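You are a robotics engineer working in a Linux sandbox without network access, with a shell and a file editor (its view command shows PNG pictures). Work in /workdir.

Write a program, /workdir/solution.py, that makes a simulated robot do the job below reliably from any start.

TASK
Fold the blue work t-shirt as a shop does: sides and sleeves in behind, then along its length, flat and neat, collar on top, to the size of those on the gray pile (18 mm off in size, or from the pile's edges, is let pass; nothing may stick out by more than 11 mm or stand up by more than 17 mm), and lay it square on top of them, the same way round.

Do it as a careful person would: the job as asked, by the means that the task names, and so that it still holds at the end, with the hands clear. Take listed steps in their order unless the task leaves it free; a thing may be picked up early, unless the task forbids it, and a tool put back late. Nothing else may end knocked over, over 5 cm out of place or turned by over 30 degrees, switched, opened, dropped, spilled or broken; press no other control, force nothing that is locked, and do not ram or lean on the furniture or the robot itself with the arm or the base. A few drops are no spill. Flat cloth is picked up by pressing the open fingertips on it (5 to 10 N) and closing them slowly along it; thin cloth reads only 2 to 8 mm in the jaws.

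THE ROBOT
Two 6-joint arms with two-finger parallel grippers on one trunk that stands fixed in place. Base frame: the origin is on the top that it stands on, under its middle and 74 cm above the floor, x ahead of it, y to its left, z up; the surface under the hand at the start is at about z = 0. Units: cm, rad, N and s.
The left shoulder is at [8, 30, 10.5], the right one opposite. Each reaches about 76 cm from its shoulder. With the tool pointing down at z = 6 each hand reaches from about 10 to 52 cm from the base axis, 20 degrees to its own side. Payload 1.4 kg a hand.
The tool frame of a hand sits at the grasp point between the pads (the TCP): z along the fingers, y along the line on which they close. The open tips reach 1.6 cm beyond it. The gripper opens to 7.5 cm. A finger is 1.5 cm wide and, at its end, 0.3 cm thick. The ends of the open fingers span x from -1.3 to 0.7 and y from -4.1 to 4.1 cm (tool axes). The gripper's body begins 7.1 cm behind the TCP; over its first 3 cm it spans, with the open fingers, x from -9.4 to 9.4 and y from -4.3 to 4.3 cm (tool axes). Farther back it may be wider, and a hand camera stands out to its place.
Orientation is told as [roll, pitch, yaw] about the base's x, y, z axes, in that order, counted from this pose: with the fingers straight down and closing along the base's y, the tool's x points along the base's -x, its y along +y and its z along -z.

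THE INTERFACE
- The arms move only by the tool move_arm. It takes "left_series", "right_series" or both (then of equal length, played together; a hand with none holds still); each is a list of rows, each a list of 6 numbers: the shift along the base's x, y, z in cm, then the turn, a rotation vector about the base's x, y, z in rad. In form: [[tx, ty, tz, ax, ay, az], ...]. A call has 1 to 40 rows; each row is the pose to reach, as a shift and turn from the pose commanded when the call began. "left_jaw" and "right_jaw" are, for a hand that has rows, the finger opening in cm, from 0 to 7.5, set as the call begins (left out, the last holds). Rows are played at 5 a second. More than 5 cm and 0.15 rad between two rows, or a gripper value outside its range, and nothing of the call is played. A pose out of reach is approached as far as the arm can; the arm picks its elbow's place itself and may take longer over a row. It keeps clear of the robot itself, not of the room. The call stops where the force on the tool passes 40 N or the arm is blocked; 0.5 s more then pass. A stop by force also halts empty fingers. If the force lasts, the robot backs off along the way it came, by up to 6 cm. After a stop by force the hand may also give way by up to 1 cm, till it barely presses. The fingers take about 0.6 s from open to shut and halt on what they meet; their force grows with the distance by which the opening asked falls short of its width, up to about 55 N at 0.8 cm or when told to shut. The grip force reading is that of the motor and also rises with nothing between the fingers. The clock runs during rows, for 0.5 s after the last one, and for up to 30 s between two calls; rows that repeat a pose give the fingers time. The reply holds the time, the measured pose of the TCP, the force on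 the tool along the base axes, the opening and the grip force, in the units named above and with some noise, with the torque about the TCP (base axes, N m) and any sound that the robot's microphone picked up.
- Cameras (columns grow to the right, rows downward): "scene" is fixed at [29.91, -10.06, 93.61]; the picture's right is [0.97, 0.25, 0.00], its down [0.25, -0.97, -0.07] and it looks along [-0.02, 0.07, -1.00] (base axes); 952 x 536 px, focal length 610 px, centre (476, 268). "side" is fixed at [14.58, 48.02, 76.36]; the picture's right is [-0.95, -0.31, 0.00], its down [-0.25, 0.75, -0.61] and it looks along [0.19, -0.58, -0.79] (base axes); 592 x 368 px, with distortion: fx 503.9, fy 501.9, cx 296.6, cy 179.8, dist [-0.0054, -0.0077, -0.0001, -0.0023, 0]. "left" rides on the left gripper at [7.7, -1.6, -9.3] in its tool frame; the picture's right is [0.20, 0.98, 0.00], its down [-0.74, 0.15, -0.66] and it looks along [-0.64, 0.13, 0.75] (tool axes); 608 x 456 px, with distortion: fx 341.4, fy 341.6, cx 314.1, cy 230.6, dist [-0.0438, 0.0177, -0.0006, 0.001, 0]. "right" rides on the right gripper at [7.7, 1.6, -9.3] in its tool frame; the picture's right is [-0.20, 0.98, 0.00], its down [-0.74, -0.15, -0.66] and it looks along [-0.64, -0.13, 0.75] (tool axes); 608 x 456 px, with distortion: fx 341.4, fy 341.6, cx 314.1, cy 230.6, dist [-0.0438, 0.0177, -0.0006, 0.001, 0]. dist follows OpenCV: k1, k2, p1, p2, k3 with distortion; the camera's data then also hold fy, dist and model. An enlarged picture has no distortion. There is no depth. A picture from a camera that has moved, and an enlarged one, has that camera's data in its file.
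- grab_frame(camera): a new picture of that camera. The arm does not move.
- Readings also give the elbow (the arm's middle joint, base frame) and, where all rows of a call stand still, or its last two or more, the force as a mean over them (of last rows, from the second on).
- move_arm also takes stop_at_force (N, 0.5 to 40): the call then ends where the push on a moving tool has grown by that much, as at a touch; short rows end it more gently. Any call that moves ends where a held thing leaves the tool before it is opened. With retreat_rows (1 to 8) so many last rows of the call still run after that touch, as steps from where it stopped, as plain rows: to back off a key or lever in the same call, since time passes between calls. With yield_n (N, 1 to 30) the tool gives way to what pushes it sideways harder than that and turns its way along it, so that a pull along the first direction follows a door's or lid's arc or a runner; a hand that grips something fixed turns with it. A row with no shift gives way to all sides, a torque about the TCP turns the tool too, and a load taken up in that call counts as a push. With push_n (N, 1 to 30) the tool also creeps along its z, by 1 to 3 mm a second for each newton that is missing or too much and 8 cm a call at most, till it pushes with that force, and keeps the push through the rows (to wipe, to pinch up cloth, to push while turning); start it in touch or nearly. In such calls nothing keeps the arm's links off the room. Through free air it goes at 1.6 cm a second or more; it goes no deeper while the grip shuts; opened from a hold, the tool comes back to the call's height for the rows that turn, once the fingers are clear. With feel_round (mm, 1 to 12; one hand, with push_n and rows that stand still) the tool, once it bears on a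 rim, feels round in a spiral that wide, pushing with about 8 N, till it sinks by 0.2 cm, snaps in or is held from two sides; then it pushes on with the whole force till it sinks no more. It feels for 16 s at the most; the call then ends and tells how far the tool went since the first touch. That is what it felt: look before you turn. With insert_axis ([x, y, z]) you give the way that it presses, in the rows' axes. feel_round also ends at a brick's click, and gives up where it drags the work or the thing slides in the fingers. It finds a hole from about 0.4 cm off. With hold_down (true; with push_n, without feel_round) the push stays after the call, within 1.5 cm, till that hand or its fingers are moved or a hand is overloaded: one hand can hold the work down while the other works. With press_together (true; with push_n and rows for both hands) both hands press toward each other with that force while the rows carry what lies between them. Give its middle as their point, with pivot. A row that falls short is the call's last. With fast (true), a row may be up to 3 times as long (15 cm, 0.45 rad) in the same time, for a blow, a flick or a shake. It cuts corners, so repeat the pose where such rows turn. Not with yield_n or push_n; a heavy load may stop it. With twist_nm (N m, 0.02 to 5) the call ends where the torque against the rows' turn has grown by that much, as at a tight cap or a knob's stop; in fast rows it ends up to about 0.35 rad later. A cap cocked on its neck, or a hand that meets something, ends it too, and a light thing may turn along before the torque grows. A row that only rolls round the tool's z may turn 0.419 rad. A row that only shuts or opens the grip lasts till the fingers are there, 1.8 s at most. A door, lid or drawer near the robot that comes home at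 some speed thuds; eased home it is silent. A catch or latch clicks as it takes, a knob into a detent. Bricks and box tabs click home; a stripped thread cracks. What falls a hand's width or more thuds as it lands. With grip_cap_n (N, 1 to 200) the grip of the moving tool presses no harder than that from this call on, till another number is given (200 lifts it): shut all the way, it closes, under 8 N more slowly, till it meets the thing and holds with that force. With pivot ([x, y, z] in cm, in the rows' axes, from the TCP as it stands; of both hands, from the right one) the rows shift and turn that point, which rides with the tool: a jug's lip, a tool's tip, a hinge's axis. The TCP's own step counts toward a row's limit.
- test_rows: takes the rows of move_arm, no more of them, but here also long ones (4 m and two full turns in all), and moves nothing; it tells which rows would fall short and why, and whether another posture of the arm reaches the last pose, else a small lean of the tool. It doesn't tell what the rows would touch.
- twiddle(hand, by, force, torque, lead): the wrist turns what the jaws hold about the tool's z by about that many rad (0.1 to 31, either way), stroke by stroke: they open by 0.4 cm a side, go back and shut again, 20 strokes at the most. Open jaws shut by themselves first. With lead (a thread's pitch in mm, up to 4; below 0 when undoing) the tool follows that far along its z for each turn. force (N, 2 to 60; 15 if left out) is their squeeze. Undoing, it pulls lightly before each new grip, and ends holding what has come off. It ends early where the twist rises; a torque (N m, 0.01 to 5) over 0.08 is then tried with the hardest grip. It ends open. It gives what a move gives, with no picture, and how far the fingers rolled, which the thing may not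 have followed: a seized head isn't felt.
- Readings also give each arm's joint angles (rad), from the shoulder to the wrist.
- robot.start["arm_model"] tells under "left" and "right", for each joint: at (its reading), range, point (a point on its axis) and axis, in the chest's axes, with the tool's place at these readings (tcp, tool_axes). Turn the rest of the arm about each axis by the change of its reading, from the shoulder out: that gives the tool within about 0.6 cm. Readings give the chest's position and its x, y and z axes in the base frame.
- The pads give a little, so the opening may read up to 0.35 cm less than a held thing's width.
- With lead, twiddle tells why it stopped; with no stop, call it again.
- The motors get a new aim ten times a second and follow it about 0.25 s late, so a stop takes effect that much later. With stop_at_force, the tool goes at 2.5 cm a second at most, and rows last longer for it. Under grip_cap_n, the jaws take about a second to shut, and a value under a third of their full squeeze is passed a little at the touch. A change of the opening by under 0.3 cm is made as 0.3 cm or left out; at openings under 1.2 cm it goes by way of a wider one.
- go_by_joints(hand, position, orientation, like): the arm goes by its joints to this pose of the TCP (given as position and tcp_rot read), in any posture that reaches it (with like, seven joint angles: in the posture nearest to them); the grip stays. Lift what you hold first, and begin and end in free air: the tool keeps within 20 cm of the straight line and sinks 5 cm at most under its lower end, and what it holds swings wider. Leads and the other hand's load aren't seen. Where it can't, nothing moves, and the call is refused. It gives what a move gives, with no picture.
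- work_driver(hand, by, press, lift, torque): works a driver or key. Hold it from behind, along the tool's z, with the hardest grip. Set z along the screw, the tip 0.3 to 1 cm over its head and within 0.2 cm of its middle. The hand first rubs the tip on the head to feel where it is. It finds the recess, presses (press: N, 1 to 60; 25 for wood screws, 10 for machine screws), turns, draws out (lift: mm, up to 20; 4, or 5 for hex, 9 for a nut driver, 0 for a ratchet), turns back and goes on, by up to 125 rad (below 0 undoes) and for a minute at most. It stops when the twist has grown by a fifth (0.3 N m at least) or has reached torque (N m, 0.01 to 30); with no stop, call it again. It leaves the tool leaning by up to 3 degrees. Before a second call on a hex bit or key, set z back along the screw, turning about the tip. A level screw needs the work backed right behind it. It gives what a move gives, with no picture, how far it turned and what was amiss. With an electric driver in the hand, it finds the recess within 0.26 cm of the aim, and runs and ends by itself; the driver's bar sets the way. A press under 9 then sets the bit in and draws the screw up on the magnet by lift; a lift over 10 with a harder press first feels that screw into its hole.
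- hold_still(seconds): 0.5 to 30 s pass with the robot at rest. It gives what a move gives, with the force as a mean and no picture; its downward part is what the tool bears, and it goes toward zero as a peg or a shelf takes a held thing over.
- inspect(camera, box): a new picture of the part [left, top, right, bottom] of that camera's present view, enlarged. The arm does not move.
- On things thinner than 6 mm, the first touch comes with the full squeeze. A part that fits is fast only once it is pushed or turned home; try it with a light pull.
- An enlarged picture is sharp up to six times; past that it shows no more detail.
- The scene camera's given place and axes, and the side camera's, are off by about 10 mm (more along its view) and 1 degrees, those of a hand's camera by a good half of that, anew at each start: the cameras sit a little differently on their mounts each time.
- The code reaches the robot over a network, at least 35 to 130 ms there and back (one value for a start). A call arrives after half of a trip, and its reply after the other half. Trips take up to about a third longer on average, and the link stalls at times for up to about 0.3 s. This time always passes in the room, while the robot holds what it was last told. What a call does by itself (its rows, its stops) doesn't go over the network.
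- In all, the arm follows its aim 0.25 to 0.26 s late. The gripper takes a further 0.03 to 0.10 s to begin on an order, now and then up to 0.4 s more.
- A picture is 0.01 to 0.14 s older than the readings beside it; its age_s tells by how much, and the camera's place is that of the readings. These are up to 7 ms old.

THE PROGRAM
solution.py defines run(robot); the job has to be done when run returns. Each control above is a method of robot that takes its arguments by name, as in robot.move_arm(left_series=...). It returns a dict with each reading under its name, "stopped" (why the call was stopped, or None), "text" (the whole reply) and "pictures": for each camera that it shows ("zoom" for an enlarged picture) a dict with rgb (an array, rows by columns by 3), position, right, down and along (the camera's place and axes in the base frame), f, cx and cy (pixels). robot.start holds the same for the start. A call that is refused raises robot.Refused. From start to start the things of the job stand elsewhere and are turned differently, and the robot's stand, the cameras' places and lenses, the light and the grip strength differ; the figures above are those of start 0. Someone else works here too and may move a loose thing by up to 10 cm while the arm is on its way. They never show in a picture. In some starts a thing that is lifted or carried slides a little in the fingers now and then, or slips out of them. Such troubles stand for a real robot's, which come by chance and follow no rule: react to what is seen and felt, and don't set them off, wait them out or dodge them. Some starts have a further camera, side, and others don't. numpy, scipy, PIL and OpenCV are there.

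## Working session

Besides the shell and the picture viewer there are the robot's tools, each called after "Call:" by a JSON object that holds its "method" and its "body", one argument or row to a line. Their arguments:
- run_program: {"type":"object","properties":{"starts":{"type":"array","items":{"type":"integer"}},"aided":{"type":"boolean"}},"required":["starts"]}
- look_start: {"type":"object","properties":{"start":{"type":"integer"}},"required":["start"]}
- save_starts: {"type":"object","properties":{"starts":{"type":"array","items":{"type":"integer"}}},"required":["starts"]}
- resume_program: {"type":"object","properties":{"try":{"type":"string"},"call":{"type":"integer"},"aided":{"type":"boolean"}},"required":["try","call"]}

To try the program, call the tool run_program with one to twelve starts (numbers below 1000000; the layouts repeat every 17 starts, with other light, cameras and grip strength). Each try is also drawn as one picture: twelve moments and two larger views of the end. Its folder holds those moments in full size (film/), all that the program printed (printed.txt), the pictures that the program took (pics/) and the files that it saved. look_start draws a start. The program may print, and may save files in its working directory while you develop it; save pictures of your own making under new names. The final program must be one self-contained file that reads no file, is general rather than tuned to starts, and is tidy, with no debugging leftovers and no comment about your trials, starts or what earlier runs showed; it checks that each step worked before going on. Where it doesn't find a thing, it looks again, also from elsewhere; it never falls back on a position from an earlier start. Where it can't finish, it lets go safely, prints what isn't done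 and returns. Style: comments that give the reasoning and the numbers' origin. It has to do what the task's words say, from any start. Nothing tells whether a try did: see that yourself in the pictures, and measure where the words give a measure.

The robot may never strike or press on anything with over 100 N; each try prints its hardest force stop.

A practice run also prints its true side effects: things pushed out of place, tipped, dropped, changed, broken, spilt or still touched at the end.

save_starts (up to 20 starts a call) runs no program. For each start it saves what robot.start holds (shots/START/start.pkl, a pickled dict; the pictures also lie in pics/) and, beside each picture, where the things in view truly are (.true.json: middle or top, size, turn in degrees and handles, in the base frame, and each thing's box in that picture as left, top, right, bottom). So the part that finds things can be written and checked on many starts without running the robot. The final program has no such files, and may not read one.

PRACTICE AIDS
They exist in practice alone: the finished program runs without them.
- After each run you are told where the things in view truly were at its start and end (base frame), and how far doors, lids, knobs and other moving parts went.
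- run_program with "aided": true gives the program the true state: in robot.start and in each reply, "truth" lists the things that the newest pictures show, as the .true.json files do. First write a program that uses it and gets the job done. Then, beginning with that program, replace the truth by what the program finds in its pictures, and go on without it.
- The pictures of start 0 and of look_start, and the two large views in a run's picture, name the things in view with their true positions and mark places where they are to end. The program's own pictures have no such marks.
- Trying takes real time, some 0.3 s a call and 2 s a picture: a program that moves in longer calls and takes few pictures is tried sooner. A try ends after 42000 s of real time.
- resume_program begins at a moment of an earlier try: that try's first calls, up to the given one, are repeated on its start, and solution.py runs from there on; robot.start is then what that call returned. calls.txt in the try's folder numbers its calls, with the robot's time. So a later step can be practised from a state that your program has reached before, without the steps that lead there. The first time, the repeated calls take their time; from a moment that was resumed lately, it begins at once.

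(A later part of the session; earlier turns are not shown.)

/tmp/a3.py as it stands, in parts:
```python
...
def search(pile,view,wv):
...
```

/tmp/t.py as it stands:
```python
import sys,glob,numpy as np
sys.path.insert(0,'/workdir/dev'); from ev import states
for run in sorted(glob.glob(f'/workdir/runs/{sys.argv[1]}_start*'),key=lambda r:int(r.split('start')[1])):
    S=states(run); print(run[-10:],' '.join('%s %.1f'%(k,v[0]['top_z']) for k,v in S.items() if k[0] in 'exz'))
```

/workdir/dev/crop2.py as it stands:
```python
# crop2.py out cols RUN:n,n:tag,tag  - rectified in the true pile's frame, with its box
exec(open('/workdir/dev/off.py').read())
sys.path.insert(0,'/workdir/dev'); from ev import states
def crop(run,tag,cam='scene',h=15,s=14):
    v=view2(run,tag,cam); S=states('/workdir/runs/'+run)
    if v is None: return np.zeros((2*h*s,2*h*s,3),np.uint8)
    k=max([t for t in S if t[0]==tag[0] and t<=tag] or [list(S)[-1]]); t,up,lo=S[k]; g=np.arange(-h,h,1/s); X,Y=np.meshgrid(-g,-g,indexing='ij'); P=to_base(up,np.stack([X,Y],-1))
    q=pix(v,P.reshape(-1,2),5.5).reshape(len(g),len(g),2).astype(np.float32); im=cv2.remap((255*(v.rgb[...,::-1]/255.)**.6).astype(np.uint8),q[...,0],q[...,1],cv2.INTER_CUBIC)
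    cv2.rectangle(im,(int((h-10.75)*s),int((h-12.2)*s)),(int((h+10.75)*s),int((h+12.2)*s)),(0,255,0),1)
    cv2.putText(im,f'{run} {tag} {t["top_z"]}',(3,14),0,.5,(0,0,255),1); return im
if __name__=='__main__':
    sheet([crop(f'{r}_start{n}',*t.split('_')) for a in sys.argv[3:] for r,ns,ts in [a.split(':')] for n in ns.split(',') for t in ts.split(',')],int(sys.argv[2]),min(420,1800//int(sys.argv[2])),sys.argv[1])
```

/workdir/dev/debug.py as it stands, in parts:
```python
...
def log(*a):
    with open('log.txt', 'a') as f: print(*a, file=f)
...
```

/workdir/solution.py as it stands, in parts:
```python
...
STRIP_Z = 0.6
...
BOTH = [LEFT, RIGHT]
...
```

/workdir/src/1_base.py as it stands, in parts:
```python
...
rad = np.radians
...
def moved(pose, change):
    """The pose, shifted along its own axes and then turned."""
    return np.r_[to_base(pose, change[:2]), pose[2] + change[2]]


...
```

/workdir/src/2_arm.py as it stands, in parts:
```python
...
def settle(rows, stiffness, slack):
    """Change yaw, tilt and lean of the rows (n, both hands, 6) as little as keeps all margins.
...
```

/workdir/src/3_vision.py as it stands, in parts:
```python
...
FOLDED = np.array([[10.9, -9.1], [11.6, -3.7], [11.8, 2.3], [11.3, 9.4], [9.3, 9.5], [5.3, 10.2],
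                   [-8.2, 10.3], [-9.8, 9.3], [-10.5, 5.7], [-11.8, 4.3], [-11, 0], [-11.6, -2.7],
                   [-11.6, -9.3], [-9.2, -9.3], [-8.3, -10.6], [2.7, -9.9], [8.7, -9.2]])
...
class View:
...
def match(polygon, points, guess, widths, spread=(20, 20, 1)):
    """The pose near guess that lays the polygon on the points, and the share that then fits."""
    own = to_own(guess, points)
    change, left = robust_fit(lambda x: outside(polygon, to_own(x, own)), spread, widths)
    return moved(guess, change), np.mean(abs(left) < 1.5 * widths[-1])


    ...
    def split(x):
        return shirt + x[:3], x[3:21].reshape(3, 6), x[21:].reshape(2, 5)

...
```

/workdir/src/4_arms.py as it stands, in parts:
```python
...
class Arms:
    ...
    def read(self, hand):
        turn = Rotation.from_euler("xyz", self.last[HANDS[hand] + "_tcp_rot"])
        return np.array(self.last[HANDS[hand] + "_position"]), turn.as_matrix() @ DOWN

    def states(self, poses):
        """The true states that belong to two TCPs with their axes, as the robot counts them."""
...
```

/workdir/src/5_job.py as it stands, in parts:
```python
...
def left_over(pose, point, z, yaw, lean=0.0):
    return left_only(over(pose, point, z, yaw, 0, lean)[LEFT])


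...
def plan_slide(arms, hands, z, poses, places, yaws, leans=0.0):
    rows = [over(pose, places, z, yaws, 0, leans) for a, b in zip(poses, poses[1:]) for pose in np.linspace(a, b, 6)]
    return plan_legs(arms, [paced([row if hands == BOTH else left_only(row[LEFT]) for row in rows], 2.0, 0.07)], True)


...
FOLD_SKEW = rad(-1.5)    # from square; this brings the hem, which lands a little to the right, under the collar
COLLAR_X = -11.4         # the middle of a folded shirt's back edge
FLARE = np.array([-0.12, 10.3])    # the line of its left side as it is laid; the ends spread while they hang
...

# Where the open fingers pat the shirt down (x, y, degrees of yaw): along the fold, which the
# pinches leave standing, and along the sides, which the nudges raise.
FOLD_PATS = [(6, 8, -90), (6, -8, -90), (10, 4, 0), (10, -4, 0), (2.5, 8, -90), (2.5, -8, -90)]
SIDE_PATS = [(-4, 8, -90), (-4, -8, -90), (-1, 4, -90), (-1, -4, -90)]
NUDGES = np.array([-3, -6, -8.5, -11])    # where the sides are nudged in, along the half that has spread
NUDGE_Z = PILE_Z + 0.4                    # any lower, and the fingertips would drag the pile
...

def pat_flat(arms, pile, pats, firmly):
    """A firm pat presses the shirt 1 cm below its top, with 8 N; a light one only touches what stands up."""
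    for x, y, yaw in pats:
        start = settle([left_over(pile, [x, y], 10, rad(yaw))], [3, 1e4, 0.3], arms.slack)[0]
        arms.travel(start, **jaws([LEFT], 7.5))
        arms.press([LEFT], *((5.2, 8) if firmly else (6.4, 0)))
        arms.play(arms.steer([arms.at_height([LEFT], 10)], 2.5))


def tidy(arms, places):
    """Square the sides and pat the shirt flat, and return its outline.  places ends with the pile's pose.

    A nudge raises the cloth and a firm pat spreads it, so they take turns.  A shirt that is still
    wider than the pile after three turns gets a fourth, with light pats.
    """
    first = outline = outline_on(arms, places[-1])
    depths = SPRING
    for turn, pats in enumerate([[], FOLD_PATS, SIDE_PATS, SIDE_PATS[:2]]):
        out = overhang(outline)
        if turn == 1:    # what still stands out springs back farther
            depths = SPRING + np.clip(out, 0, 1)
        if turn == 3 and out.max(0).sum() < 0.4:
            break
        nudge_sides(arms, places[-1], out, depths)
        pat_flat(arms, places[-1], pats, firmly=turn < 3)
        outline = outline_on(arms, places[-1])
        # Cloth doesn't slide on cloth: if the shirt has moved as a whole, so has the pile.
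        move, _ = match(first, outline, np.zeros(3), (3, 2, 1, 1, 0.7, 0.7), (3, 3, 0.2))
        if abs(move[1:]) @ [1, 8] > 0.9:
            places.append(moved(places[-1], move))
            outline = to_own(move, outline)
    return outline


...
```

```bash
cd /workdir; grep -h '^OFF' runs/04[56]*/log.txt | sed 's/OFF //' | tr '\n' ' '; echo; grep -h '^JUDGE' runs/046*/log.txt | awk '{print}' | head -0; for f in runs/046*/log.txt; do grep '^JUDGE' $f | tail -1; done; grep -B6 -A12 'TEXT' runs/046_start1030/log.txt | cut -c1-200
```

```text
h01 [0.97 0.54 0.  ] h02 [-0.06 -0.28  0.01] h01 [-0.1  -0.01  0.11] h01 [ 0.54  0.17 -0.06] h01 [-0.13  1.41 -0.03] h02 [ 0.16 -0.19 -0.08] h01 [ 0.3  -0.36 -0.  ] h01 [ 0.27  0.34 -0.05] h01 [ 0.55 -1.04  0.03] h02 [-0.06 -0.29  0.11] h01 [-0.35 -1.24  0.04] h02 [0.03 0.38 0.01] h01 [ 0.7  -0.51  0.05] h01 [ 0.3  -0.51 -0.  ] h01 [-0.03 -0.41  0.  ] h01 [1.26 0.76 0.03] h02 [ 0.16 -0.75 -0.03] h01 [ 0.89 -0.51 -0.18] h02 [ 0.01 -0.11  0.06] h01 [ 0.7  -1.81  0.07] h02 [-0.04  0.27 -0.02] h01 [ 0.39 -0.41 -0.  ] h01 [ 0.45 -0.79 -0.07] h02 [-0.04 -0.67 -0.1 ] h01 [ 1.37  1.27 -0.1 ] h02 [-0.39 -0.72  0.05] h01 [0.12 0.39 0.02] h01 [ 0.69  0.51 -0.  ] h01 [-0.36  0.31  0.04] h01 [ 0.99 -0.04 -0.02] h02 [-0.23 -0.09  0.02] h01 [ 0.84 -0.36 -0.07] h01 [ 1.37 -0.45 -0.09] h02 [-0.13 -0.21 -0.02] h01 [ 1.09  0.69 -0.11] h02 [-0.04 -0.56 -0.04] 
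JUDGE [0.01 0.29 0.76 0.2 ]
JUDGE [ 0.09  0.87  0.46 -0.47]
JUDGE [-0.18  0.14  0.45 -0.86]
JUDGE [-0.43  0.31  0.65  0.27]
JUDGE [-0.02 -0.17  0.41  0.39]
JUDGE [-0.38  0.49  0.25  0.22]
JUDGE [-0.78  0.29  1.04 -0.33]
JUDGE [ 1.37  0.14 -0.08  0.13]
JUDGE [ 0.22 -0.1   0.29 -0.12]
JUDGE [-0.75  0.16  0.7   0.15]
JUDGE [ 0.22  0.01 -0.19 -0.09]
JUDGE [0.41 0.42 0.22 0.2 ]
     left [45.13 12.02  1.62] [-78. -14.   5.] err [-0.09 -0.25  0.12] F [1.2, -0.2, 0.2] w 0.34
     right [ 54.84 -27.47   1.58] [102.   4.  -2.] err [1.16 0.17 0.08] F [-7.3, -2.1, -3.4] w 0.38
!! RESYNC [0, 1]
[20] a go<set_jaws<let_go n=1 t=31.4 real=260 
     left [45.12 12.15  1.47] [-78. -14.   5.] err [-0.1  -0.13 -0.03] F [1.4, -1.2, -0.2] w 3.55
     right [ 55.13 -27.52   1.6 ] [101.   4.  -2.] err [1.45 0.13 0.1 ] F [-0.2, -1.1, 0.4] w 3.47
     !! TEXT ["right: row 1 (row 1: the arm can't take that pose from this posture; short by 0.0 cm and 0.052 rad)"]
[21] a let_go<fold_side<g n=3 t=32.7 real=270 
     left [45.81 12.66  3.92] [-78. -10.   6.] err [ 0.06  0.1  -0.46] F [-0.8, 0.0, -1.1] w 3.55
     right [ 53.85 -27.64   3.86] [101.   2.  -2.] err [-1.45 -0.24 -0.73] F [-2.1, -0.1, -1.6] w 3.47
[22] a travel<park<observe n=20 t=37.4 real=274 
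     left [24.19 52.03 14.08] [30. -0.  0.] err [0.19 0.03 0.08] F [-1.8, -1.2, -1.6] w 3.55
     right [ 27.78 -48.27  11.78] [10.  0. -0.] err [-1.22 -0.27 -0.22] F [1.1, -0.5, -0.2] w 3.47
!! RESYNC [1]
  TRUTH a03 23 {"centre": [39.2, -12.3, 0.5], "corners": [[56.7, -29.2, 0.3], [45.5, 15.5, 0.7], [18.9, 9.3, 0.2], [19.4, -30.5, 0.2]], "top_z": 2.1, "own_corners": [[37.9, 14.1, 0.2], [18.9, 9.3, 0.2
[24] b travel<park<observe n=1 t=38.5 real=275 
     right [ 28.62 -47.96  12.  ] [10.  0.  0.] err [-0.38  0.04 -0.  ] F [-1.2, 1.0, -0.9] w 3.47
  TRUTH b01 25 {"centre": [39.2, -12.3, 0.5], "corners": [[56.7, -29.2, 0.3], [45.5, 15.5, 0.7], [18.9, 9.3, 0.2], [19.4, -30.5, 0.2]], "top_z": 2.1, "own_corners": [[37.9, 14.1, 0.2], [18.9, 9.3, 0.2
[26] b travel<approach<fold_side n=20 t=43.5 real=279 
```

```bash
cd /workdir; python3 - <<'E'
s=open('src/5_job.py').read()
s=s.replace('''# Where the open fingers pat the shirt down (x, y, degrees of yaw): along the fold, which the
# pinches leave standing, and along the sides, which the nudges raise.
FOLD_PATS = [(6, 8, -90), (6, -8, -90), (10, 4, 0), (10, -4, 0), (2.5, 8, -90), (2.5, -8, -90)]
SIDE_PATS = [(-4, 8, -90), (-4, -8, -90), (-1, 4, -90), (-1, -4, -90)]
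''','''# Where the open fingers pat the shirt down (x, y, degrees of yaw, in its own axes): along the fold,
# which the pinches leave standing, and along the sides, which the nudges raise.
FOLD_PATS = [(6.3, 7.7, -90), (6.3, -7.7, -90), (10.3, 3.8, 0), (10.3, -3.8, 0), (2.8, 7.7, -90), (2.8, -7.7, -90)]
SIDE_PATS = [(-3.5, 8, -90), (-3.5, -8, -90), (-0.5, 4, -90), (-0.5, -4, -90)]
''')
s=s.replace('''def pat_flat(arms, pile, pats, firmly):
    """A firm pat presses the shirt 1 cm below its top, with 8 N; a light one only touches what stands up."""
    for x, y, yaw in pats:
        start = settle([left_over(pile, [x, y], 10, rad(yaw))], [3, 1e4, 0.3], arms.slack)[0]
''','''def pat_flat(arms, shirt, pats, firmly):
    """A firm pat presses the shirt 1 cm below its top, with 8 N; a light one only touches what stands up."""
    for x, y, yaw in pats:
        start = settle([left_over(shirt, [x, y], 10, rad(yaw))], [3, 1e4, 0.3], arms.slack)[0]
''')
s=s.replace('''        pat_flat(arms, places[-1], pats, firmly=turn < 3)
''','''        lie, _ = match(FOLDED, outline, np.zeros(3), (3, 3, 3), (3, 3, 0.2))
        pat_flat(arms, moved(places[-1], lie), pats, firmly=turn < 3)
''')
open('src/5_job.py','w').write(s)
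E
cat > /tmp/mk.py <<'E'
import sys; sys.path.insert(0,'/workdir/dev'); from mk2 import mk
if __name__=='__main__':
    L='moved(pile,match(FOLDED,outline,np.zeros(3),(3,3,3),(3,3,.2))[0])'
    mk(dict(extra=[f'pat_flat(arms,{L},[(4,6,-90),(4,-6,-90)],True)',f'pat_flat(arms,{L},[(8.3,3.8,0),(8.3,-3.8,0),(4.5,3.8,0),(4.5,-3.8,0)],True)',f'pat_flat(arms,{L},[(-7,6,-90),(-7,-6,-90)],False)']),{},{})
E
python3 /tmp/mk.py; cd /tmp/dry; timeout 500 python3 /workdir/dev/fake3.py 2 2>&1 | tail -5
```

```text
[] []
Done: the folded shirt lies on the pile.
2 t 410 cpu 18.7 BESIDE [39.5  13.46 -3.  ] strip [ 39.06 -17.54   4.06] BACK 1 [ 7.35 24.28] 10 BACK 1 [ 6.84 10.84] -17 JUDGE [-0.42  0.83  0.22  0.91] JUDGE [-0.42  0.83  0.22  0.91] JUDGE [-0.42  0.83  0.22  0.91] JUDGE [-0.42  0.83  0.22  0.91] JUDGE [-0.42  0.83  0.22  0.91] JUDGE [-0.42  0.83  0.22  0.91] JUDGE [-0.42  0.83  0.22  0.91] JUDGE [-0.42  0.83  0.22  0.91] BACK -1 [-12.24 -22.25] -8 BACK -1 [ -5.74 -10.87] -56 BACK -1 [0.48 0.89] -1 BACKOK True
```

Call:
{"method": "run_program", "body": {
  "starts": [1020,1027,1028,1029,1032,1033,1034,1035,1036,1037,1041,1044],
  "aided": true
}}

```text
start 1020: the program ran to its end; ended at 418 s after 200 calls; force stops 0; side effects: none; picture: runs/047_start1020/film.png
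truly, at the start (base frame, cm): blue work t-shirt middle [35.4, -9.2, 0.2], its own corners (two of the hem, then the upper outer ends) [[45.9, 20.8, 0.2], [10.8, 10.8, 0.3], [12.5, -28.9, 0.3], [65.3, -13.8, 0.3]], the middle of its top edge [41.6, -30.7, 0.2], 100% lying open; folded gray t-shirt middle [43.9, 37.5, 3.1], turned 80.0 degrees; folded gray t-shirt middle [43.0, 37.9, 1.0], turned 78.0 degrees; white wash tub middle [7.0, -56.0, 3.5], turned 90.0 degrees
truly, at the end (base frame, cm): blue work t-shirt middle [45.8, 35.8, 5.2], its own corners (two of the hem, then the upper outer ends) [[31.8, 27.7, 5.0], [36.2, 42.7, 5.4], [38.8, 32.7, 5.1], [41.8, 40.4, 5.1]], the middle of its top edge [34.1, 37.0, 4.4], 28% lying open; white wash tub middle [7.0, -56.0, 3.5], turned 90.0 degrees; folded gray t-shirt middle [44.4, 35.9, 3.1], turned 83.0 degrees; folded gray t-shirt middle [43.7, 37.0, 1.0], turned 82.0 degrees
Done: the folded shirt lies on the pile.

start 1027: the program ran to its end; ended at 382 s after 192 calls; force stops 0; side effects: none; picture: runs/047_start1027/film.png
truly, at the start (base frame, cm): blue work t-shirt middle [38.9, -11.7, 0.2], its own corners (two of the hem, then the upper outer ends) [[53.2, 16.7, 0.2], [17.1, 11.3, 0.3], [13.6, -28.2, 0.3], [67.9, -20.2, 0.3]], the middle of its top edge [42.2, -33.9, 0.2], 100% lying open; folded gray t-shirt middle [44.1, 41.0, 3.1], turned 109.0 degrees; folded gray t-shirt middle [43.2, 39.7, 1.0], turned 106.0 degrees; white wash tub middle [7.0, -56.0, 3.5], turned 90.0 degrees
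truly, at the end (base frame, cm): blue work t-shirt middle [45.5, 40.7, 5.2], its own corners (two of the hem, then the upper outer ends) [[34.7, 33.3, 5.8], [30.1, 43.5, 4.3], [42.5, 34.4, 5.5], [39.0, 41.7, 4.7]], the middle of its top edge [35.4, 35.9, 5.4], 28% lying open; white wash tub middle [7.0, -56.0, 3.5], turned 90.0 degrees; folded gray t-shirt middle [44.6, 40.3, 3.1], turned 111.0 degrees; folded gray t-shirt middle [43.5, 40.1, 1.0], turned 112.0 degrees
Done: the folded shirt lies on the pile.

start 1028: the program ran to its end; ended at 460 s after 211 calls; force stops 0; side effects: none; picture: runs/047_start1028/film.png
truly, at the start (base frame, cm): blue work t-shirt middle [36.9, -7.3, 0.2], its own corners (two of the hem, then the upper outer ends) [[50.5, 21.4, 0.2], [14.5, 15.2, 0.3], [11.9, -24.4, 0.3], [66.0, -15.2, 0.3]], the middle of its top edge [40.6, -29.4, 0.2], 100% lying open; folded gray t-shirt middle [44.6, 41.4, 3.1], turned 118.0 degrees; folded gray t-shirt middle [44.0, 40.6, 1.0], turned 116.0 degrees; white wash tub middle [7.0, -56.0, 3.5], turned 90.0 degrees
truly, at the end (base frame, cm): blue work t-shirt middle [45.8, 40.8, 5.2], its own corners (two of the hem, then the upper outer ends) [[38.9, 28.8, 4.5], [33.4, 38.4, 4.4], [40.1, 35.1, 4.7], [40.4, 41.4, 5.2]], the middle of its top edge [35.5, 34.4, 4.3], 29% lying open; white wash tub middle [7.0, -56.0, 3.5], turned 90.0 degrees; folded gray t-shirt middle [45.3, 40.1, 3.1], turned 122.0 degrees; folded gray t-shirt middle [44.3, 39.5, 1.0], turned 121.0 degrees
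Done: the folded shirt lies on the pile.

start 1029: the program ran to its end; ended at 418 s after 199 calls; force stops 0; side effects: none; picture: runs/047_start1029/film.png
truly, at the start (base frame, cm): blue work t-shirt middle [34.9, -9.5, 0.2], its own corners (two of the hem, then the upper outer ends) [[44.6, 20.8, 0.2], [9.7, 9.9, 0.3], [12.4, -29.7, 0.3], [64.8, -13.4, 0.3]], the middle of its top edge [41.5, -30.9, 0.2], 100% lying open; folded gray t-shirt middle [39.1, 40.1, 3.1], turned 84.0 degrees; folded gray t-shirt middle [38.1, 40.4, 1.0], turned 81.0 degrees; white wash tub middle [7.0, -56.0, 3.5], turned 90.0 degrees
truly, at the end (base frame, cm): blue work t-shirt middle [40.5, 39.2, 5.2], its own corners (two of the hem, then the upper outer ends) [[27.2, 32.5, 4.2], [29.1, 47.1, 4.4], [33.8, 37.5, 5.1], [36.0, 44.6, 5.2]], the middle of its top edge [28.8, 40.3, 4.6], 28% lying open; white wash tub middle [7.0, -56.0, 3.5], turned 90.0 degrees; folded gray t-shirt middle [40.0, 38.8, 3.1], turned 87.0 degrees; folded gray t-shirt middle [39.2, 39.4, 1.0], turned 88.0 degrees
Done: the folded shirt lies on the pile.

start 1032: the program ran to its end; ended at 393 s after 195 calls; force stops 0; side effects: none; picture: runs/047_start1032/film.png
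truly, at the start (base frame, cm): blue work t-shirt middle [39.0, -6.6, 0.2], its own corners (two of the hem, then the upper outer ends) [[53.0, 21.9, 0.2], [17.0, 16.2, 0.3], [13.9, -23.4, 0.3], [68.1, -14.9, 0.3]], the middle of its top edge [42.5, -28.7, 0.2], 100% lying open; folded gray t-shirt middle [41.9, 39.7, 3.1], turned 105.0 degrees; folded gray t-shirt middle [40.8, 38.4, 1.0], turned 102.0 degrees; white wash tub middle [7.0, -56.0, 3.5], turned 90.0 degrees
truly, at the end (base frame, cm): blue work t-shirt middle [42.7, 38.3, 5.3], its own corners (two of the hem, then the upper outer ends) [[31.6, 29.5, 4.4], [30.7, 42.0, 4.9], [36.7, 34.5, 5.2], [35.9, 39.0, 4.7]], the middle of its top edge [31.2, 36.1, 4.6], 27% lying open; white wash tub middle [7.0, -56.0, 3.5], turned 90.0 degrees; folded gray t-shirt middle [41.9, 38.1, 3.1], turned 101.0 degrees; folded gray t-shirt middle [40.7, 37.2, 1.0], turned 101.0 degrees
Done: the folded shirt lies on the pile.

start 1033: the program ran to its end; ended at 401 s after 198 calls; force stops 0; side effects: none; picture: runs/047_start1033/film.png
truly, at the start (base frame, cm): blue work t-shirt middle [38.6, -6.2, 0.2], its own corners (two of the hem, then the upper outer ends) [[53.8, 21.6, 0.2], [17.6, 17.6, 0.3], [12.7, -21.9, 0.3], [67.3, -15.7, 0.3]], the middle of its top edge [41.1, -28.5, 0.2], 100% lying open; folded gray t-shirt middle [45.8, 36.9, 3.1], turned 83.0 degrees; folded gray t-shirt middle [44.9, 37.2, 1.0], turned 80.0 degrees; white wash tub middle [7.0, -56.0, 3.5], turned 90.0 degrees
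truly, at the end (base frame, cm): blue work t-shirt middle [46.8, 36.6, 5.1], its own corners (two of the hem, then the upper outer ends) [[33.6, 34.6, 5.1], [34.3, 41.8, 5.1], [38.8, 36.6, 4.7], [43.1, 40.8, 5.2]], the middle of its top edge [36.0, 37.8, 4.8], 29% lying open; white wash tub middle [7.0, -56.0, 3.5], turned 90.0 degrees; folded gray t-shirt middle [46.1, 36.2, 3.1], turned 82.0 degrees; folded gray t-shirt middle [45.3, 37.1, 1.0], turned 80.0 degrees
Done: the folded shirt lies on the pile.

start 1034: the program ran to its end; ended at 434 s after 206 calls; force stops 0; side effects: none; picture: runs/047_start1034/film.png
truly, at the start (base frame, cm): blue work t-shirt middle [34.1, -9.9, 0.2], its own corners (two of the hem, then the upper outer ends) [[43.1, 20.6, 0.2], [8.5, 8.9, 0.3], [12.1, -30.6, 0.3], [64.1, -13.1, 0.3]], the middle of its top edge [41.2, -31.1, 0.2], 100% lying open; folded gray t-shirt middle [46.9, 41.0, 3.1], turned 76.0 degrees; folded gray t-shirt middle [46.0, 41.2, 1.0], turned 74.0 degrees; white wash tub middle [7.0, -56.0, 3.5], turned 90.0 degrees
truly, at the end (base frame, cm): blue work t-shirt middle [48.5, 39.7, 5.2], its own corners (two of the hem, then the upper outer ends) [[34.0, 37.3, 4.8], [38.1, 48.7, 5.3], [41.5, 39.2, 4.9], [44.8, 43.3, 4.7]], the middle of its top edge [37.0, 40.6, 4.9], 28% lying open; white wash tub middle [7.0, -56.0, 3.5], turned 90.0 degrees; folded gray t-shirt middle [47.5, 39.7, 3.1], turned 80.0 degrees; folded gray t-shirt middle [46.7, 40.8, 1.0], turned 77.0 degrees
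Done: the folded shirt lies on the pile.

start 1035: the program ran to its end; ended at 371 s after 183 calls; force stops 0; side effects: none; picture: runs/047_start1035/film.png
truly, at the start (base frame, cm): blue work t-shirt middle [37.8, -10.6, 0.2], its own corners (two of the hem, then the upper outer ends) [[52.6, 17.5, 0.2], [16.4, 12.8, 0.3], [12.2, -26.7, 0.3], [66.7, -19.6, 0.3]], the middle of its top edge [40.7, -32.8, 0.2], 100% lying open; folded gray t-shirt middle [47.3, 43.0, 3.1], turned 85.0 degrees; folded gray t-shirt middle [46.4, 43.1, 1.0], turned 82.0 degrees; white wash tub middle [7.0, -56.0, 3.5], turned 90.0 degrees
truly, at the end (base frame, cm): blue work t-shirt middle [48.3, 41.4, 5.2], its own corners (two of the hem, then the upper outer ends) [[35.1, 36.0, 5.2], [35.8, 49.3, 4.6], [41.8, 38.1, 5.3], [44.7, 45.9, 4.9]], the middle of its top edge [37.3, 42.5, 4.9], 27% lying open; white wash tub middle [7.0, -56.0, 3.5], turned 90.0 degrees; folded gray t-shirt middle [47.1, 41.4, 3.1], turned 85.0 degrees; folded gray t-shirt middle [46.2, 42.0, 1.0], turned 83.0 degrees
Done: the folded shirt lies on the pile.

start 1036: the program ran to its end; ended at 441 s after 210 calls; force stops 0; side effects: none; picture: runs/047_start1036/film.png
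truly, at the start (base frame, cm): blue work t-shirt middle [37.5, -7.6, 0.2], its own corners (two of the hem, then the upper outer ends) [[52.5, 20.3, 0.2], [16.3, 16.0, 0.3], [11.8, -23.4, 0.3], [66.3, -16.9, 0.3]], the middle of its top edge [40.2, -29.8, 0.2], 100% lying open; folded gray t-shirt middle [42.9, 43.2, 3.1], turned 116.0 degrees; folded gray t-shirt middle [42.2, 42.4, 1.0], turned 113.0 degrees; white wash tub middle [7.0, -56.0, 3.5], turned 90.0 degrees
truly, at the end (base frame, cm): blue work t-shirt middle [43.5, 44.5, 5.2], its own corners (two of the hem, then the upper outer ends) [[36.7, 31.9, 4.8], [28.2, 44.5, 2.9], [41.9, 37.2, 5.9], [36.1, 46.7, 5.2]], the middle of its top edge [32.8, 40.1, 4.7], 28% lying open; white wash tub middle [7.0, -56.0, 3.5], turned 90.0 degrees; folded gray t-shirt middle [44.3, 44.0, 3.1], turned 120.0 degrees; folded gray t-shirt middle [43.6, 43.7, 1.0], turned 120.0 degrees
Done: the folded shirt lies on the pile.

start 1037: the program ran to its end; ended at 402 s after 194 calls; force stops 0; side effects: none; picture: runs/047_start1037/film.png
truly, at the start (base frame, cm): blue work t-shirt middle [35.4, -9.2, 0.2], its own corners (two of the hem, then the upper outer ends) [[45.9, 20.8, 0.2], [10.8, 10.8, 0.3], [12.5, -28.9, 0.3], [65.3, -13.8, 0.3]], the middle of its top edge [41.6, -30.7, 0.2], 100% lying open; folded gray t-shirt middle [43.9, 37.5, 3.1], turned 80.0 degrees; folded gray t-shirt middle [43.0, 37.9, 1.0], turned 78.0 degrees; white wash tub middle [7.0, -56.0, 3.5], turned 90.0 degrees
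truly, at the end (base frame, cm): blue work t-shirt middle [45.0, 36.7, 5.2], its own corners (two of the hem, then the upper outer ends) [[31.3, 33.1, 4.8], [33.1, 43.4, 4.9], [38.5, 32.9, 5.5], [40.6, 41.0, 5.5]], the middle of its top edge [33.7, 38.3, 4.8], 27% lying open; white wash tub middle [7.0, -56.0, 3.5], turned 90.0 degrees; folded gray t-shirt middle [44.4, 36.5, 3.1], turned 83.0 degrees; folded gray t-shirt middle [43.6, 37.4, 1.0], turned 82.0 degrees
Done: the folded shirt lies on the pile.

start 1041: the program ran to its end; ended at 395 s after 198 calls; force stops 0; side effects: none; picture: runs/047_start1041/film.png
truly, at the start (base frame, cm): blue work t-shirt middle [36.7, -12.1, 0.2], its own corners (two of the hem, then the upper outer ends) [[48.0, 17.6, 0.2], [12.6, 8.6, 0.3], [13.3, -31.1, 0.3], [66.4, -17.6, 0.3]], the middle of its top edge [42.3, -33.8, 0.2], 100% lying open; folded gray t-shirt middle [45.8, 37.7, 3.1], turned 83.0 degrees; folded gray t-shirt middle [44.9, 38.1, 1.0], turned 80.0 degrees; white wash tub middle [7.0, -56.0, 3.5], turned 90.0 degrees
truly, at the end (base frame, cm): blue work t-shirt middle [46.4, 34.8, 5.4], its own corners (two of the hem, then the upper outer ends) [[32.8, 31.1, 4.7], [40.3, 45.2, 4.3], [39.8, 33.0, 5.3], [40.9, 38.6, 5.3]], the middle of its top edge [34.7, 37.7, 4.3], 27% lying open; white wash tub middle [7.0, -56.0, 3.5], turned 90.0 degrees; folded gray t-shirt middle [46.0, 35.6, 3.1], turned 84.0 degrees; folded gray t-shirt middle [45.2, 36.5, 1.0], turned 83.0 degrees
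Done: the folded shirt lies on the pile.

start 1044: the program ran to its end; ended at 367 s after 188 calls; force stops 0; side effects: none; picture: runs/047_start1044/film.png
truly, at the start (base frame, cm): blue work t-shirt middle [38.9, -11.7, 0.2], its own corners (two of the hem, then the upper outer ends) [[53.2, 16.7, 0.2], [17.1, 11.3, 0.3], [13.6, -28.2, 0.3], [67.9, -20.2, 0.3]], the middle of its top edge [42.2, -33.9, 0.2], 100% lying open; folded gray t-shirt middle [44.1, 41.0, 3.1], turned 109.0 degrees; folded gray t-shirt middle [43.2, 39.7, 1.0], turned 106.0 degrees; white wash tub middle [7.0, -56.0, 3.5], turned 90.0 degrees
truly, at the end (base frame, cm): blue work t-shirt middle [45.6, 41.1, 5.2], its own corners (two of the hem, then the upper outer ends) [[34.8, 33.7, 5.0], [31.5, 43.1, 4.2], [38.1, 37.8, 4.8], [40.1, 43.4, 5.1]], the middle of its top edge [35.4, 36.2, 4.9], 27% lying open; white wash tub middle [7.0, -56.0, 3.5], turned 90.0 degrees; folded gray t-shirt middle [45.1, 40.4, 3.1], turned 110.0 degrees; folded gray t-shirt middle [43.9, 40.1, 1.0], turned 110.0 degrees
Done: the folded shirt lies on the pile.
```

```bash
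cd /workdir; timeout 200 python3 dev/shape.py 047 e01,e02,e03,e04,e05,x01,x02,x03 e04 2>&1 | tail -24; timeout 100 python3 /tmp/t.py 047; grep '!!\|STANDARD' runs/047*/log.txt | cut -c1-200 | head -40; timeout 200 python3 dev/crop2.py /tmp/m.png 4 047:1020,1027,1028,1029,1032,1033,1034,1035,1036,1037,1041,1044:x01
```

```text
w8 w3 w-3 w-8 | L W | stick back right front left | top
gray [ 19.1  20.1  20.6  20.9  23.6  20.9   1.0   1.0   0.8   0.6]
e01 [ 18.3  19.7  21.7  22.4  24.1  22.7   1.2   1.3   1.3   1.3   8.2] sd [ 0.5  0.6  0.6  0.3]
e02 [ 18.3  19.6  20.7  21.0  24.2  21.3   1.2   1.0   1.3   1.0   8.2] sd [ 0.5  0.7  0.6  0.3]
e03 [ 18.5  19.9  21.4  21.6  24.4  21.9   1.2   1.0   1.2   1.1   7.6] sd [ 0.5  0.4  0.4  0.5]
1020 [ 19.0  20.5  21.9  22.2  24.8  22.5   1.0   1.2   1.0   1.1   7.1] 
1027 [ 18.0  19.5  21.1  21.5  24.2  21.9   1.0   1.4   1.1   1.0   7.6] 
1028 [ 19.6  20.7  22.0  22.2  25.1  22.3   1.5   1.0   0.8   1.1   6.9] 
1029 [ 19.1  20.2  21.4  21.8  23.9  22.0   1.1   1.0   1.4   1.0   7.5] 
1032 [ 18.5  19.4  21.1  22.4  24.5  22.5   1.2   1.7   1.1   1.1   8.0] 
1033 [ 18.6  20.4  21.6  21.8  24.5  22.1   0.8   1.0   1.4   1.2   6.9] 
1034 [ 19.0  20.4  21.9  21.9  24.8  22.4   1.4   1.1   1.2   1.2   7.3] 
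1035 [ 19.0  20.1  21.2  21.4  24.8  21.6   1.2   0.9   1.5   1.0   7.1] 
1036 [ 18.1  19.6  21.5  22.6  24.1  22.6   1.4   1.4   1.3   0.9   7.2] 
1037 [ 18.6  19.7  21.0  21.2  24.4  21.5   1.2   1.1   0.9   1.1   7.2] 
1041 [ 17.8  19.6  21.5  22.0  23.8  22.2   1.0   1.3   1.1   1.2   7.4] 
1044 [ 18.1  19.4  20.9  21.0  24.4  21.4   1.1   0.9   1.4   1.2   7.3] 
e04 [ 18.6  20.0  21.4  21.8  24.4  22.1   1.2   1.2   1.2   1.1   7.3] sd [ 0.5  0.5  0.4  0.3]
e05 [ 18.8  20.1  21.3  21.8  24.5  22.0   1.2   1.1   1.2   1.1   7.3] sd [ 0.6  0.3  0.3  0.3]
x01 [ 18.6  20.0  21.3  21.7  24.5  22.0   1.2   1.1   1.2   1.1   7.3] sd [ 0.5  0.3  0.3  0.3]
x02 [ 18.7  20.0  21.4  21.8  24.5  22.0   1.2   1.1   1.2   1.1   7.3] sd [ 0.5  0.4  0.4  0.3]
x03 [ 18.6  20.0  21.4  21.8  24.5  22.1   1.2   1.1   1.2   1.1   7.2] sd [ 0.5  0.4  0.4  0.3]
_start1020 e01 8.2 e02 8.2 e03 7.5 e04 7.1 e05 7.1 x01 7.1 x02 7.1 x03 7.1 z01 7.1
_start1027 e01 8.2 e02 8.3 e03 7.8 e04 7.6 x01 7.5 x02 7.2 x03 7.2 z01 7.2
_start1028 e01 8.0 e02 8.0 e03 7.1 e04 6.9 e05 6.9 x01 7.0 x02 6.9 x03 6.9 z01 6.8
_start1029 e01 8.3 e02 8.3 e03 7.7 e04 7.5 e05 7.5 x01 7.5 x02 7.5 x03 7.5 z01 7.5
_start1032 e01 8.7 e02 9.1 e03 8.7 e04 8.0 e05 8.0 x01 8.1 x02 8.1 x03 8.1 z01 8.1
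_start1033 e01 7.9 e02 7.9 e03 6.9 e04 6.9 e05 6.9 x01 6.9 x02 6.8 x03 6.8 z01 6.8
_start1034 e01 8.3 e02 8.3 e03 7.3 e04 7.3 e05 7.3 x01 7.3 x02 7.2 x03 7.2 z01 7.2
_start1035 e01 8.3 e02 8.3 e03 7.9 e04 7.1 x01 7.1 x02 7.1 x03 7.1 z01 7.1
_start1036 e01 7.7 e02 7.7 e03 7.4 e04 7.2 e05 7.2 x01 7.1 x02 7.2 x03 7.2 z01 7.2
_start1037 e01 7.9 e02 7.9 e03 7.4 e04 7.2 x01 7.2 x02 7.2 x03 7.2 z01 7.2
_start1041 e01 8.4 e02 8.4 e03 7.8 e04 7.4 e05 7.4 x01 7.3 x02 7.3 x03 7.3 z01 7.3
_start1044 e01 8.2 e02 8.2 e03 8.0 e04 7.3 x01 7.4 x02 7.4 x03 7.3 z01 7.4
runs/047_start1020/log.txt:STANDARD e05 TRACKED []
runs/047_start1027/log.txt:STANDARD e04 TRACKED []
runs/047_start1028/log.txt:STANDARD e05 TRACKED []
runs/047_start1029/log.txt:STANDARD e05 TRACKED []
runs/047_start1032/log.txt:STANDARD e05 TRACKED []
runs/047_start1033/log.txt:STANDARD e05 TRACKED []
runs/047_start1034/log.txt:STANDARD e05 TRACKED []
runs/047_start1035/log.txt:STANDARD e04 TRACKED []
runs/047_start1036/log.txt:STANDARD e05 TRACKED []
runs/047_start1037/log.txt:STANDARD e04 TRACKED []
runs/047_start1041/log.txt:STANDARD e05 TRACKED []
runs/047_start1044/log.txt:STANDARD e04 TRACKED []
```

View /tmp/m.png

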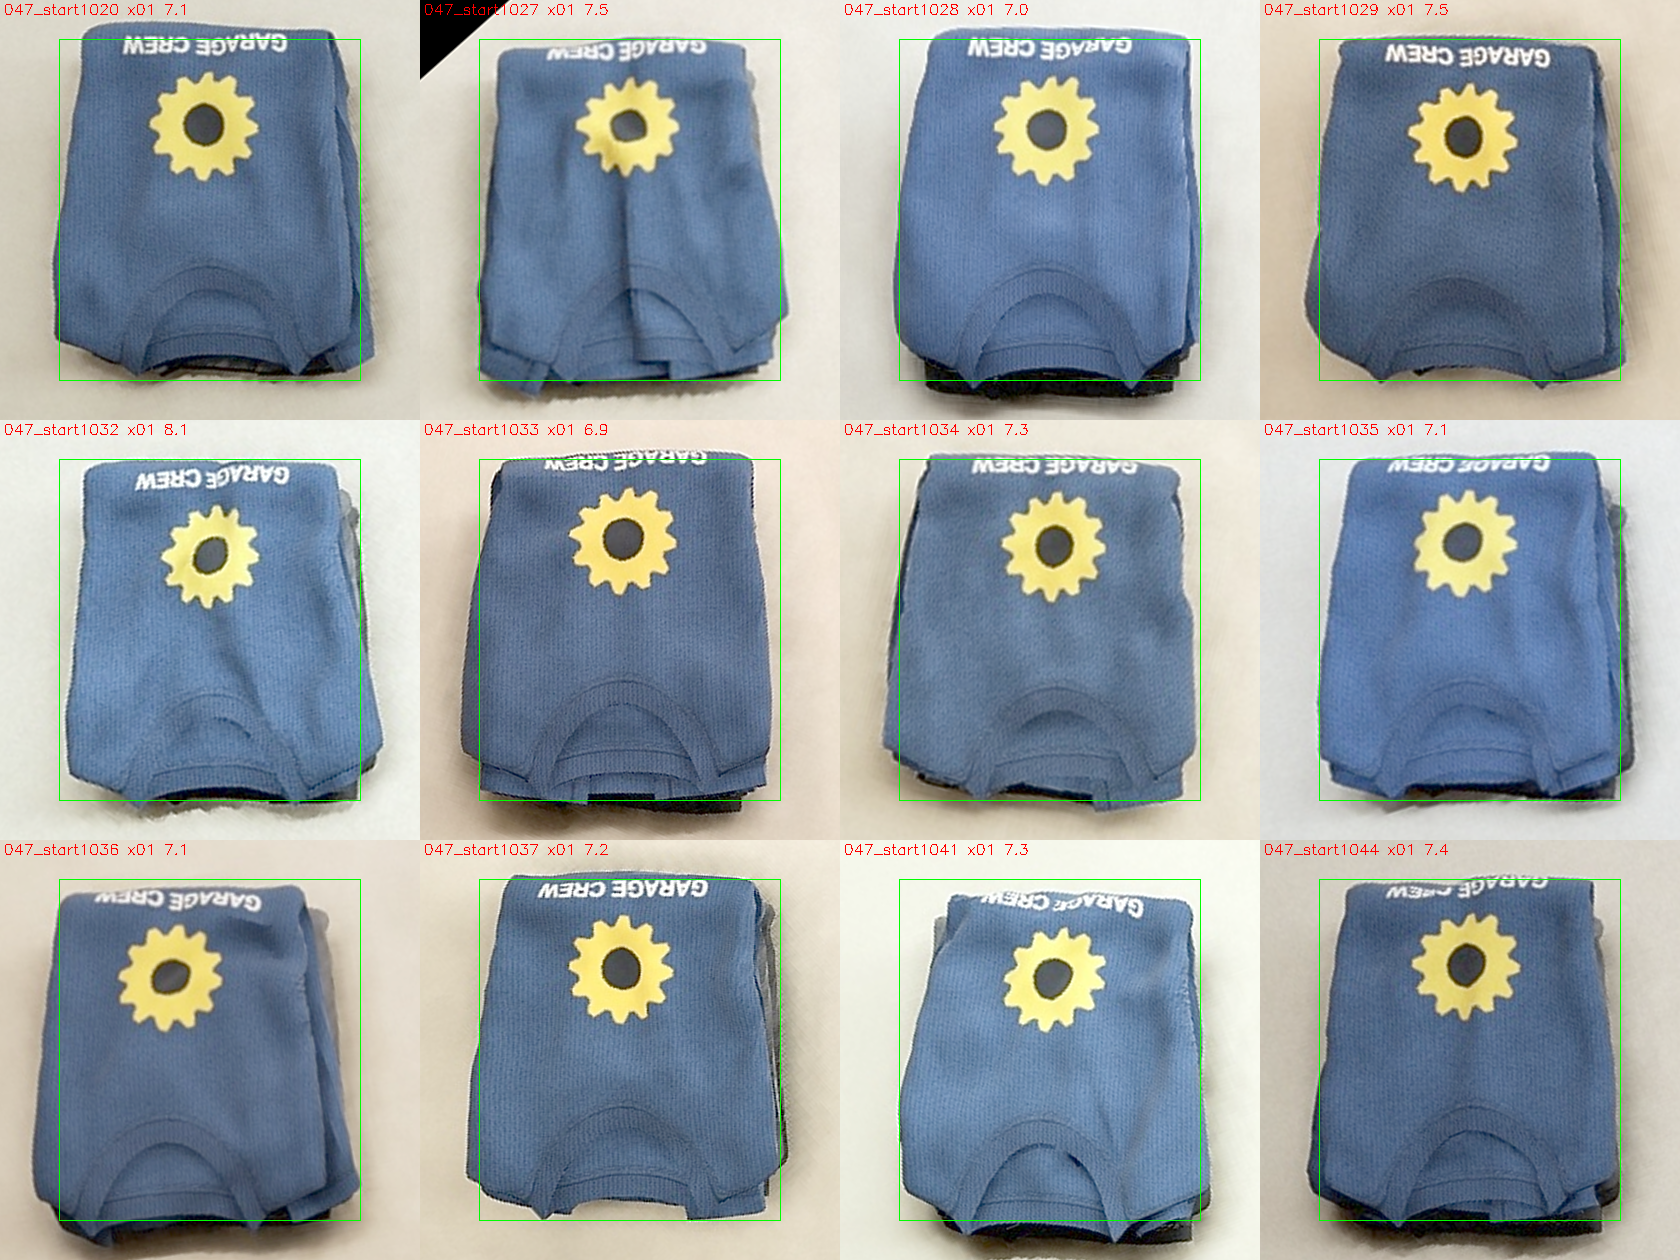

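```bash
cd /workdir; grep -h 'PILE\|LAYON\|^OFF\|JUDGE\|OVER\|^pile\|^cal' runs/047_start1036/log.txt | cut -c1-160; echo; for n in 1020 1027 1028 1029 1032 1033 1034 1035 1036 1037 1041 1044; do python3 - $n <<'E'
import sys,re,numpy as np
sys.path.insert(0,'/workdir/dev'); from ev import states
run=f'/workdir/runs/047_start{sys.argv[1]}'; S=states(run); L=open(run+'/log.txt').read()
p=np.array(re.search(r'LAYON \[(.*)\]',L)[1].split(),float)
print(sys.argv[1],[np.round(np.r_[p[:2]-S[k][1][:2],p[2]-np.degrees(S[k][1][2])],1) for k in ('g01','e01','x01')])
E
done
```

```text
  PILE s01 [42.9, 43.2, 3.1] 26.0
  PILE s01 [42.2, 42.4, 1.0] 23.0
cal 0.9307262569832402 [-0.68 -1.51 -2.44 -2.43  2.39 -0.41] [ 0.07  0.03  0.07 -0.05]
pile [42.68 44.44 25.96]
  PILE q02 [43.7, 32.0, 1.0] -3.0
  PILE q02 [44.2, 30.6, 3.1] -6.0
pile [44.16 31.98 -5.85]
pile [ 41.33  16.14 -13.99]
pile [39.84 13.72 -4.08]
  PILE g01 [39.4, 13.6, 1.0] -2.0
  PILE g01 [39.9, 12.5, 3.1] -5.0
LAYON [39.84 13.72 -4.08]
OFF h01 [ 1.94 -0.93  0.06]
OFF h02 [-0.28  0.24  0.03]
JUDGE [ 0.7   1.02 -0.98  0.61]
OVER e01 [0.38 0.61 0.61 0.61 0.1  1.02 1.02 0.74]
  PILE e02 [39.4, 13.6, 1.0] -3.0
JUDGE [ 0.58  0.08 -0.84  0.46]
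OVER e02 [ 0.28  0.46  0.19 -0.32 -0.39 -0.05  0.08 -0.41]
JUDGE [ 0.37  0.18 -0.76  0.67]
OVER e03 [ 0.47  0.67  0.67 -0.29  0.04  0.18  0.18 -0.36]
JUDGE [ 0.59  0.46 -0.98  0.6 ]
OVER e04 [ 0.46  0.6   0.57 -0.3   0.14  0.25  0.46 -0.41]
  PILE e05 [39.4, 13.7, 1.0] -3.0
  PILE e05 [39.9, 12.6, 3.1] -6.0
JUDGE [ 0.68  0.32 -0.79  0.56]
JUDGE [ 0.52  0.39 -0.79  0.91]
JUDGE [ 0.5   0.31 -1.02  0.95]
JUDGE [ 0.54  0.16 -1.06  0.97]
  PILE f01 [44.2, 26.2, 3.1] -30.0
  PILE f01 [43.9, 26.5, 1.0] -27.0
  PILE f02 [44.3, 44.0, 3.1] 30.0
  PILE f02 [43.6, 43.7, 1.0] 30.0

1020 [array([-0.3,  0.2,  0.6]), array([-0.3,  0.2,  0.6]), array([-0.3,  0.2,  0.6])]
1027 [array([-0.7,  0.2,  2.1]), array([-0.7,  0.2,  2.1]), array([-0.7,  0.2,  2.1])]
1028 [array([-0.0, -0.0, -1.2]), array([-0.0, -0.0, -1.2]), array([-0.0,  0.2, -1.2])]
1029 [array([-0.2,  0.4,  0.7]), array([-0.2,  0.3,  0.7]), array([-0.2,  0.3,  0.7])]
1032 [array([-0.7, -0.5,  1.4]), array([-0.7, -0.5,  1.4]), array([-0.7, -0.5,  1.4])]
1033 [array([-0.2,  0.8, -0.5]), array([-0.2,  0.8, -0.5]), array([-0.2,  0.8, -0.5])]
1034 [array([-0.4,  0.5, -0.5]), array([-0.4,  0.5, -0.5]), array([-0.4,  0.5, -0.5])]
1035 [array([-0.4, -0.3,  0.4]), array([-0.4, -0.3,  0.4]), array([-0.4, -0.3,  0.4])]
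1036 [array([-0.1,  1.2,  0.9]), array([-0.1,  1.2,  0.9]), array([-0.1,  1.1,  1.9])]
1037 [array([ 0.0,  0.4, -0.1]), array([ 0.0,  0.4, -0.1]), array([ 0.0,  0.4, -0.1])]
1041 [array([-1.2, -0.2, -0.0]), array([-1.2, -0.2, -0.0]), array([-1.2, -0.2, -0.0])]
1044 [array([-0.6,  0.6, -1.2]), array([-0.6,  0.6, -1.2]), array([-0.6,  0.6, -1.2])]
```

```bash
cd /workdir; mkdir -p old/src047; cp src/*.py old/src047/; python3 - <<'E'
s=open('src/5_job.py').read()
s=s.replace('''# which the pinches leave standing, and along the sides, which the nudges raise.
''','''# which the pinches leave standing, and along the sides and the middle, which the nudges raise.
''')
s=s.replace('''SIDE_PATS = [(-3.5, 8, -90), (-3.5, -8, -90), (-0.5, 4, -90), (-0.5, -4, -90)]
''','''SIDE_PATS = [(-3.5, 8, -90), (-3.5, -8, -90)]
MIDDLE_PATS = [(-0.5, 4, -90), (-0.5, -4, -90), (0.5, 0, -90), (-1, 0, 0), (-4.5, 0, -90)]
''')
s=s.replace("enumerate([[], FOLD_PATS, SIDE_PATS, SIDE_PATS[:2]])","enumerate([[], FOLD_PATS, SIDE_PATS + MIDDLE_PATS, SIDE_PATS])")
s=s.replace("COLLAR_X = -11.4 ","COLLAR_X = -11.2 ")
open('src/5_job.py','w').write(s)
E
diff old/src047/5_job.py src/5_job.py; python3 -c "
import sys; sys.path.insert(0,'/workdir/dev'); from mk2 import mk; mk({},{},{})"; (cd /tmp/dry; timeout 200 python3 /workdir/dev/fake3.py 2 2>&1 | tail -2 | cut -c1-200; grep -c '!!' log.txt); cat src/*.py > solution.py; python3 -m pyflakes solution.py 2>&1 | head; python3 -c "import solution"; wc solution.py; awk 'length>120' solution.py
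```

```text
306c306
< COLLAR_X = -11.4         # the middle of a folded shirt's back edge
---
> COLLAR_X = -11.2         # the middle of a folded shirt's back edge
384c384
< # which the pinches leave standing, and along the sides, which the nudges raise.
---
> # which the pinches leave standing, and along the sides and the middle, which the nudges raise.
386c386,387
< SIDE_PATS = [(-3.5, 8, -90), (-3.5, -8, -90), (-0.5, 4, -90), (-0.5, -4, -90)]
---
> SIDE_PATS = [(-3.5, 8, -90), (-3.5, -8, -90)]
> MIDDLE_PATS = [(-0.5, 4, -90), (-0.5, -4, -90), (0.5, 0, -90), (-1, 0, 0), (-4.5, 0, -90)]
455c456
<     for turn, pats in enumerate([[], FOLD_PATS, SIDE_PATS, SIDE_PATS[:2]]):
---
>     for turn, pats in enumerate([[], FOLD_PATS, SIDE_PATS + MIDDLE_PATS, SIDE_PATS]):
[] []
Done: the folded shirt lies on the pile.
2 t 368 cpu 11.9 BESIDE [39.5  13.46 -3.  ] strip [ 39.06 -17.54   4.06] BACK 1 [ 7.35 24.28] 10 BACK 1 [ 6.84 10.84] -17 JUDGE [-0.42  0.83  0.22  0.91] JUDGE [-0.42  0.83  0.22  0.91] JUDGE [-0.42  
python3.13: No module named pyflakes
 1316  8817 64737 solution.py
            return plan_slide(arms, BOTH, STRIP_Z, [strip, np.r_[goal[:2], rad(goal[2])]], places, rad(yaws), rad(leans))
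grep: log.txt: No such file or directory
```

```bash
cd /workdir; python3 - <<'E'
s=open('src/5_job.py').read()
s=s.replace('''            return plan_slide(arms, BOTH, STRIP_Z, [strip, np.r_[goal[:2], rad(goal[2])]], places, rad(yaws), rad(leans))
''','''            poses = [strip, np.r_[goal[:2], rad(goal[2])]]
            return plan_slide(arms, BOTH, STRIP_Z, poses, places, rad(yaws), rad(leans))
''')
open('src/5_job.py','w').write(s)
E
python3 -c "
import sys; sys.path.insert(0,'/workdir/dev'); from mk2 import mk; mk({},{},{})"; (cd /tmp/dry; timeout 200 python3 /workdir/dev/fake3.py 3 2>&1 | tail -2 | cut -c1-100); cat src/*.py > solution.py; python3 -c "import solution"; rm -rf __pycache__; grep -n 'truth\|open(\|log(' solution.py; md5sum solution.py; cp solution.py old/clean048.py
```

```text
[] []
Done: the folded shirt lies on the pile.
3 t 339 cpu 10.7 BESIDE [39.5  13.27 -3.  ] strip [ 39.07 -17.73   4.27] BACK 1 [ 2.64 11.18] -11 JU
0b455c0a41937bab56e0e979bfae84ea  solution.py
```

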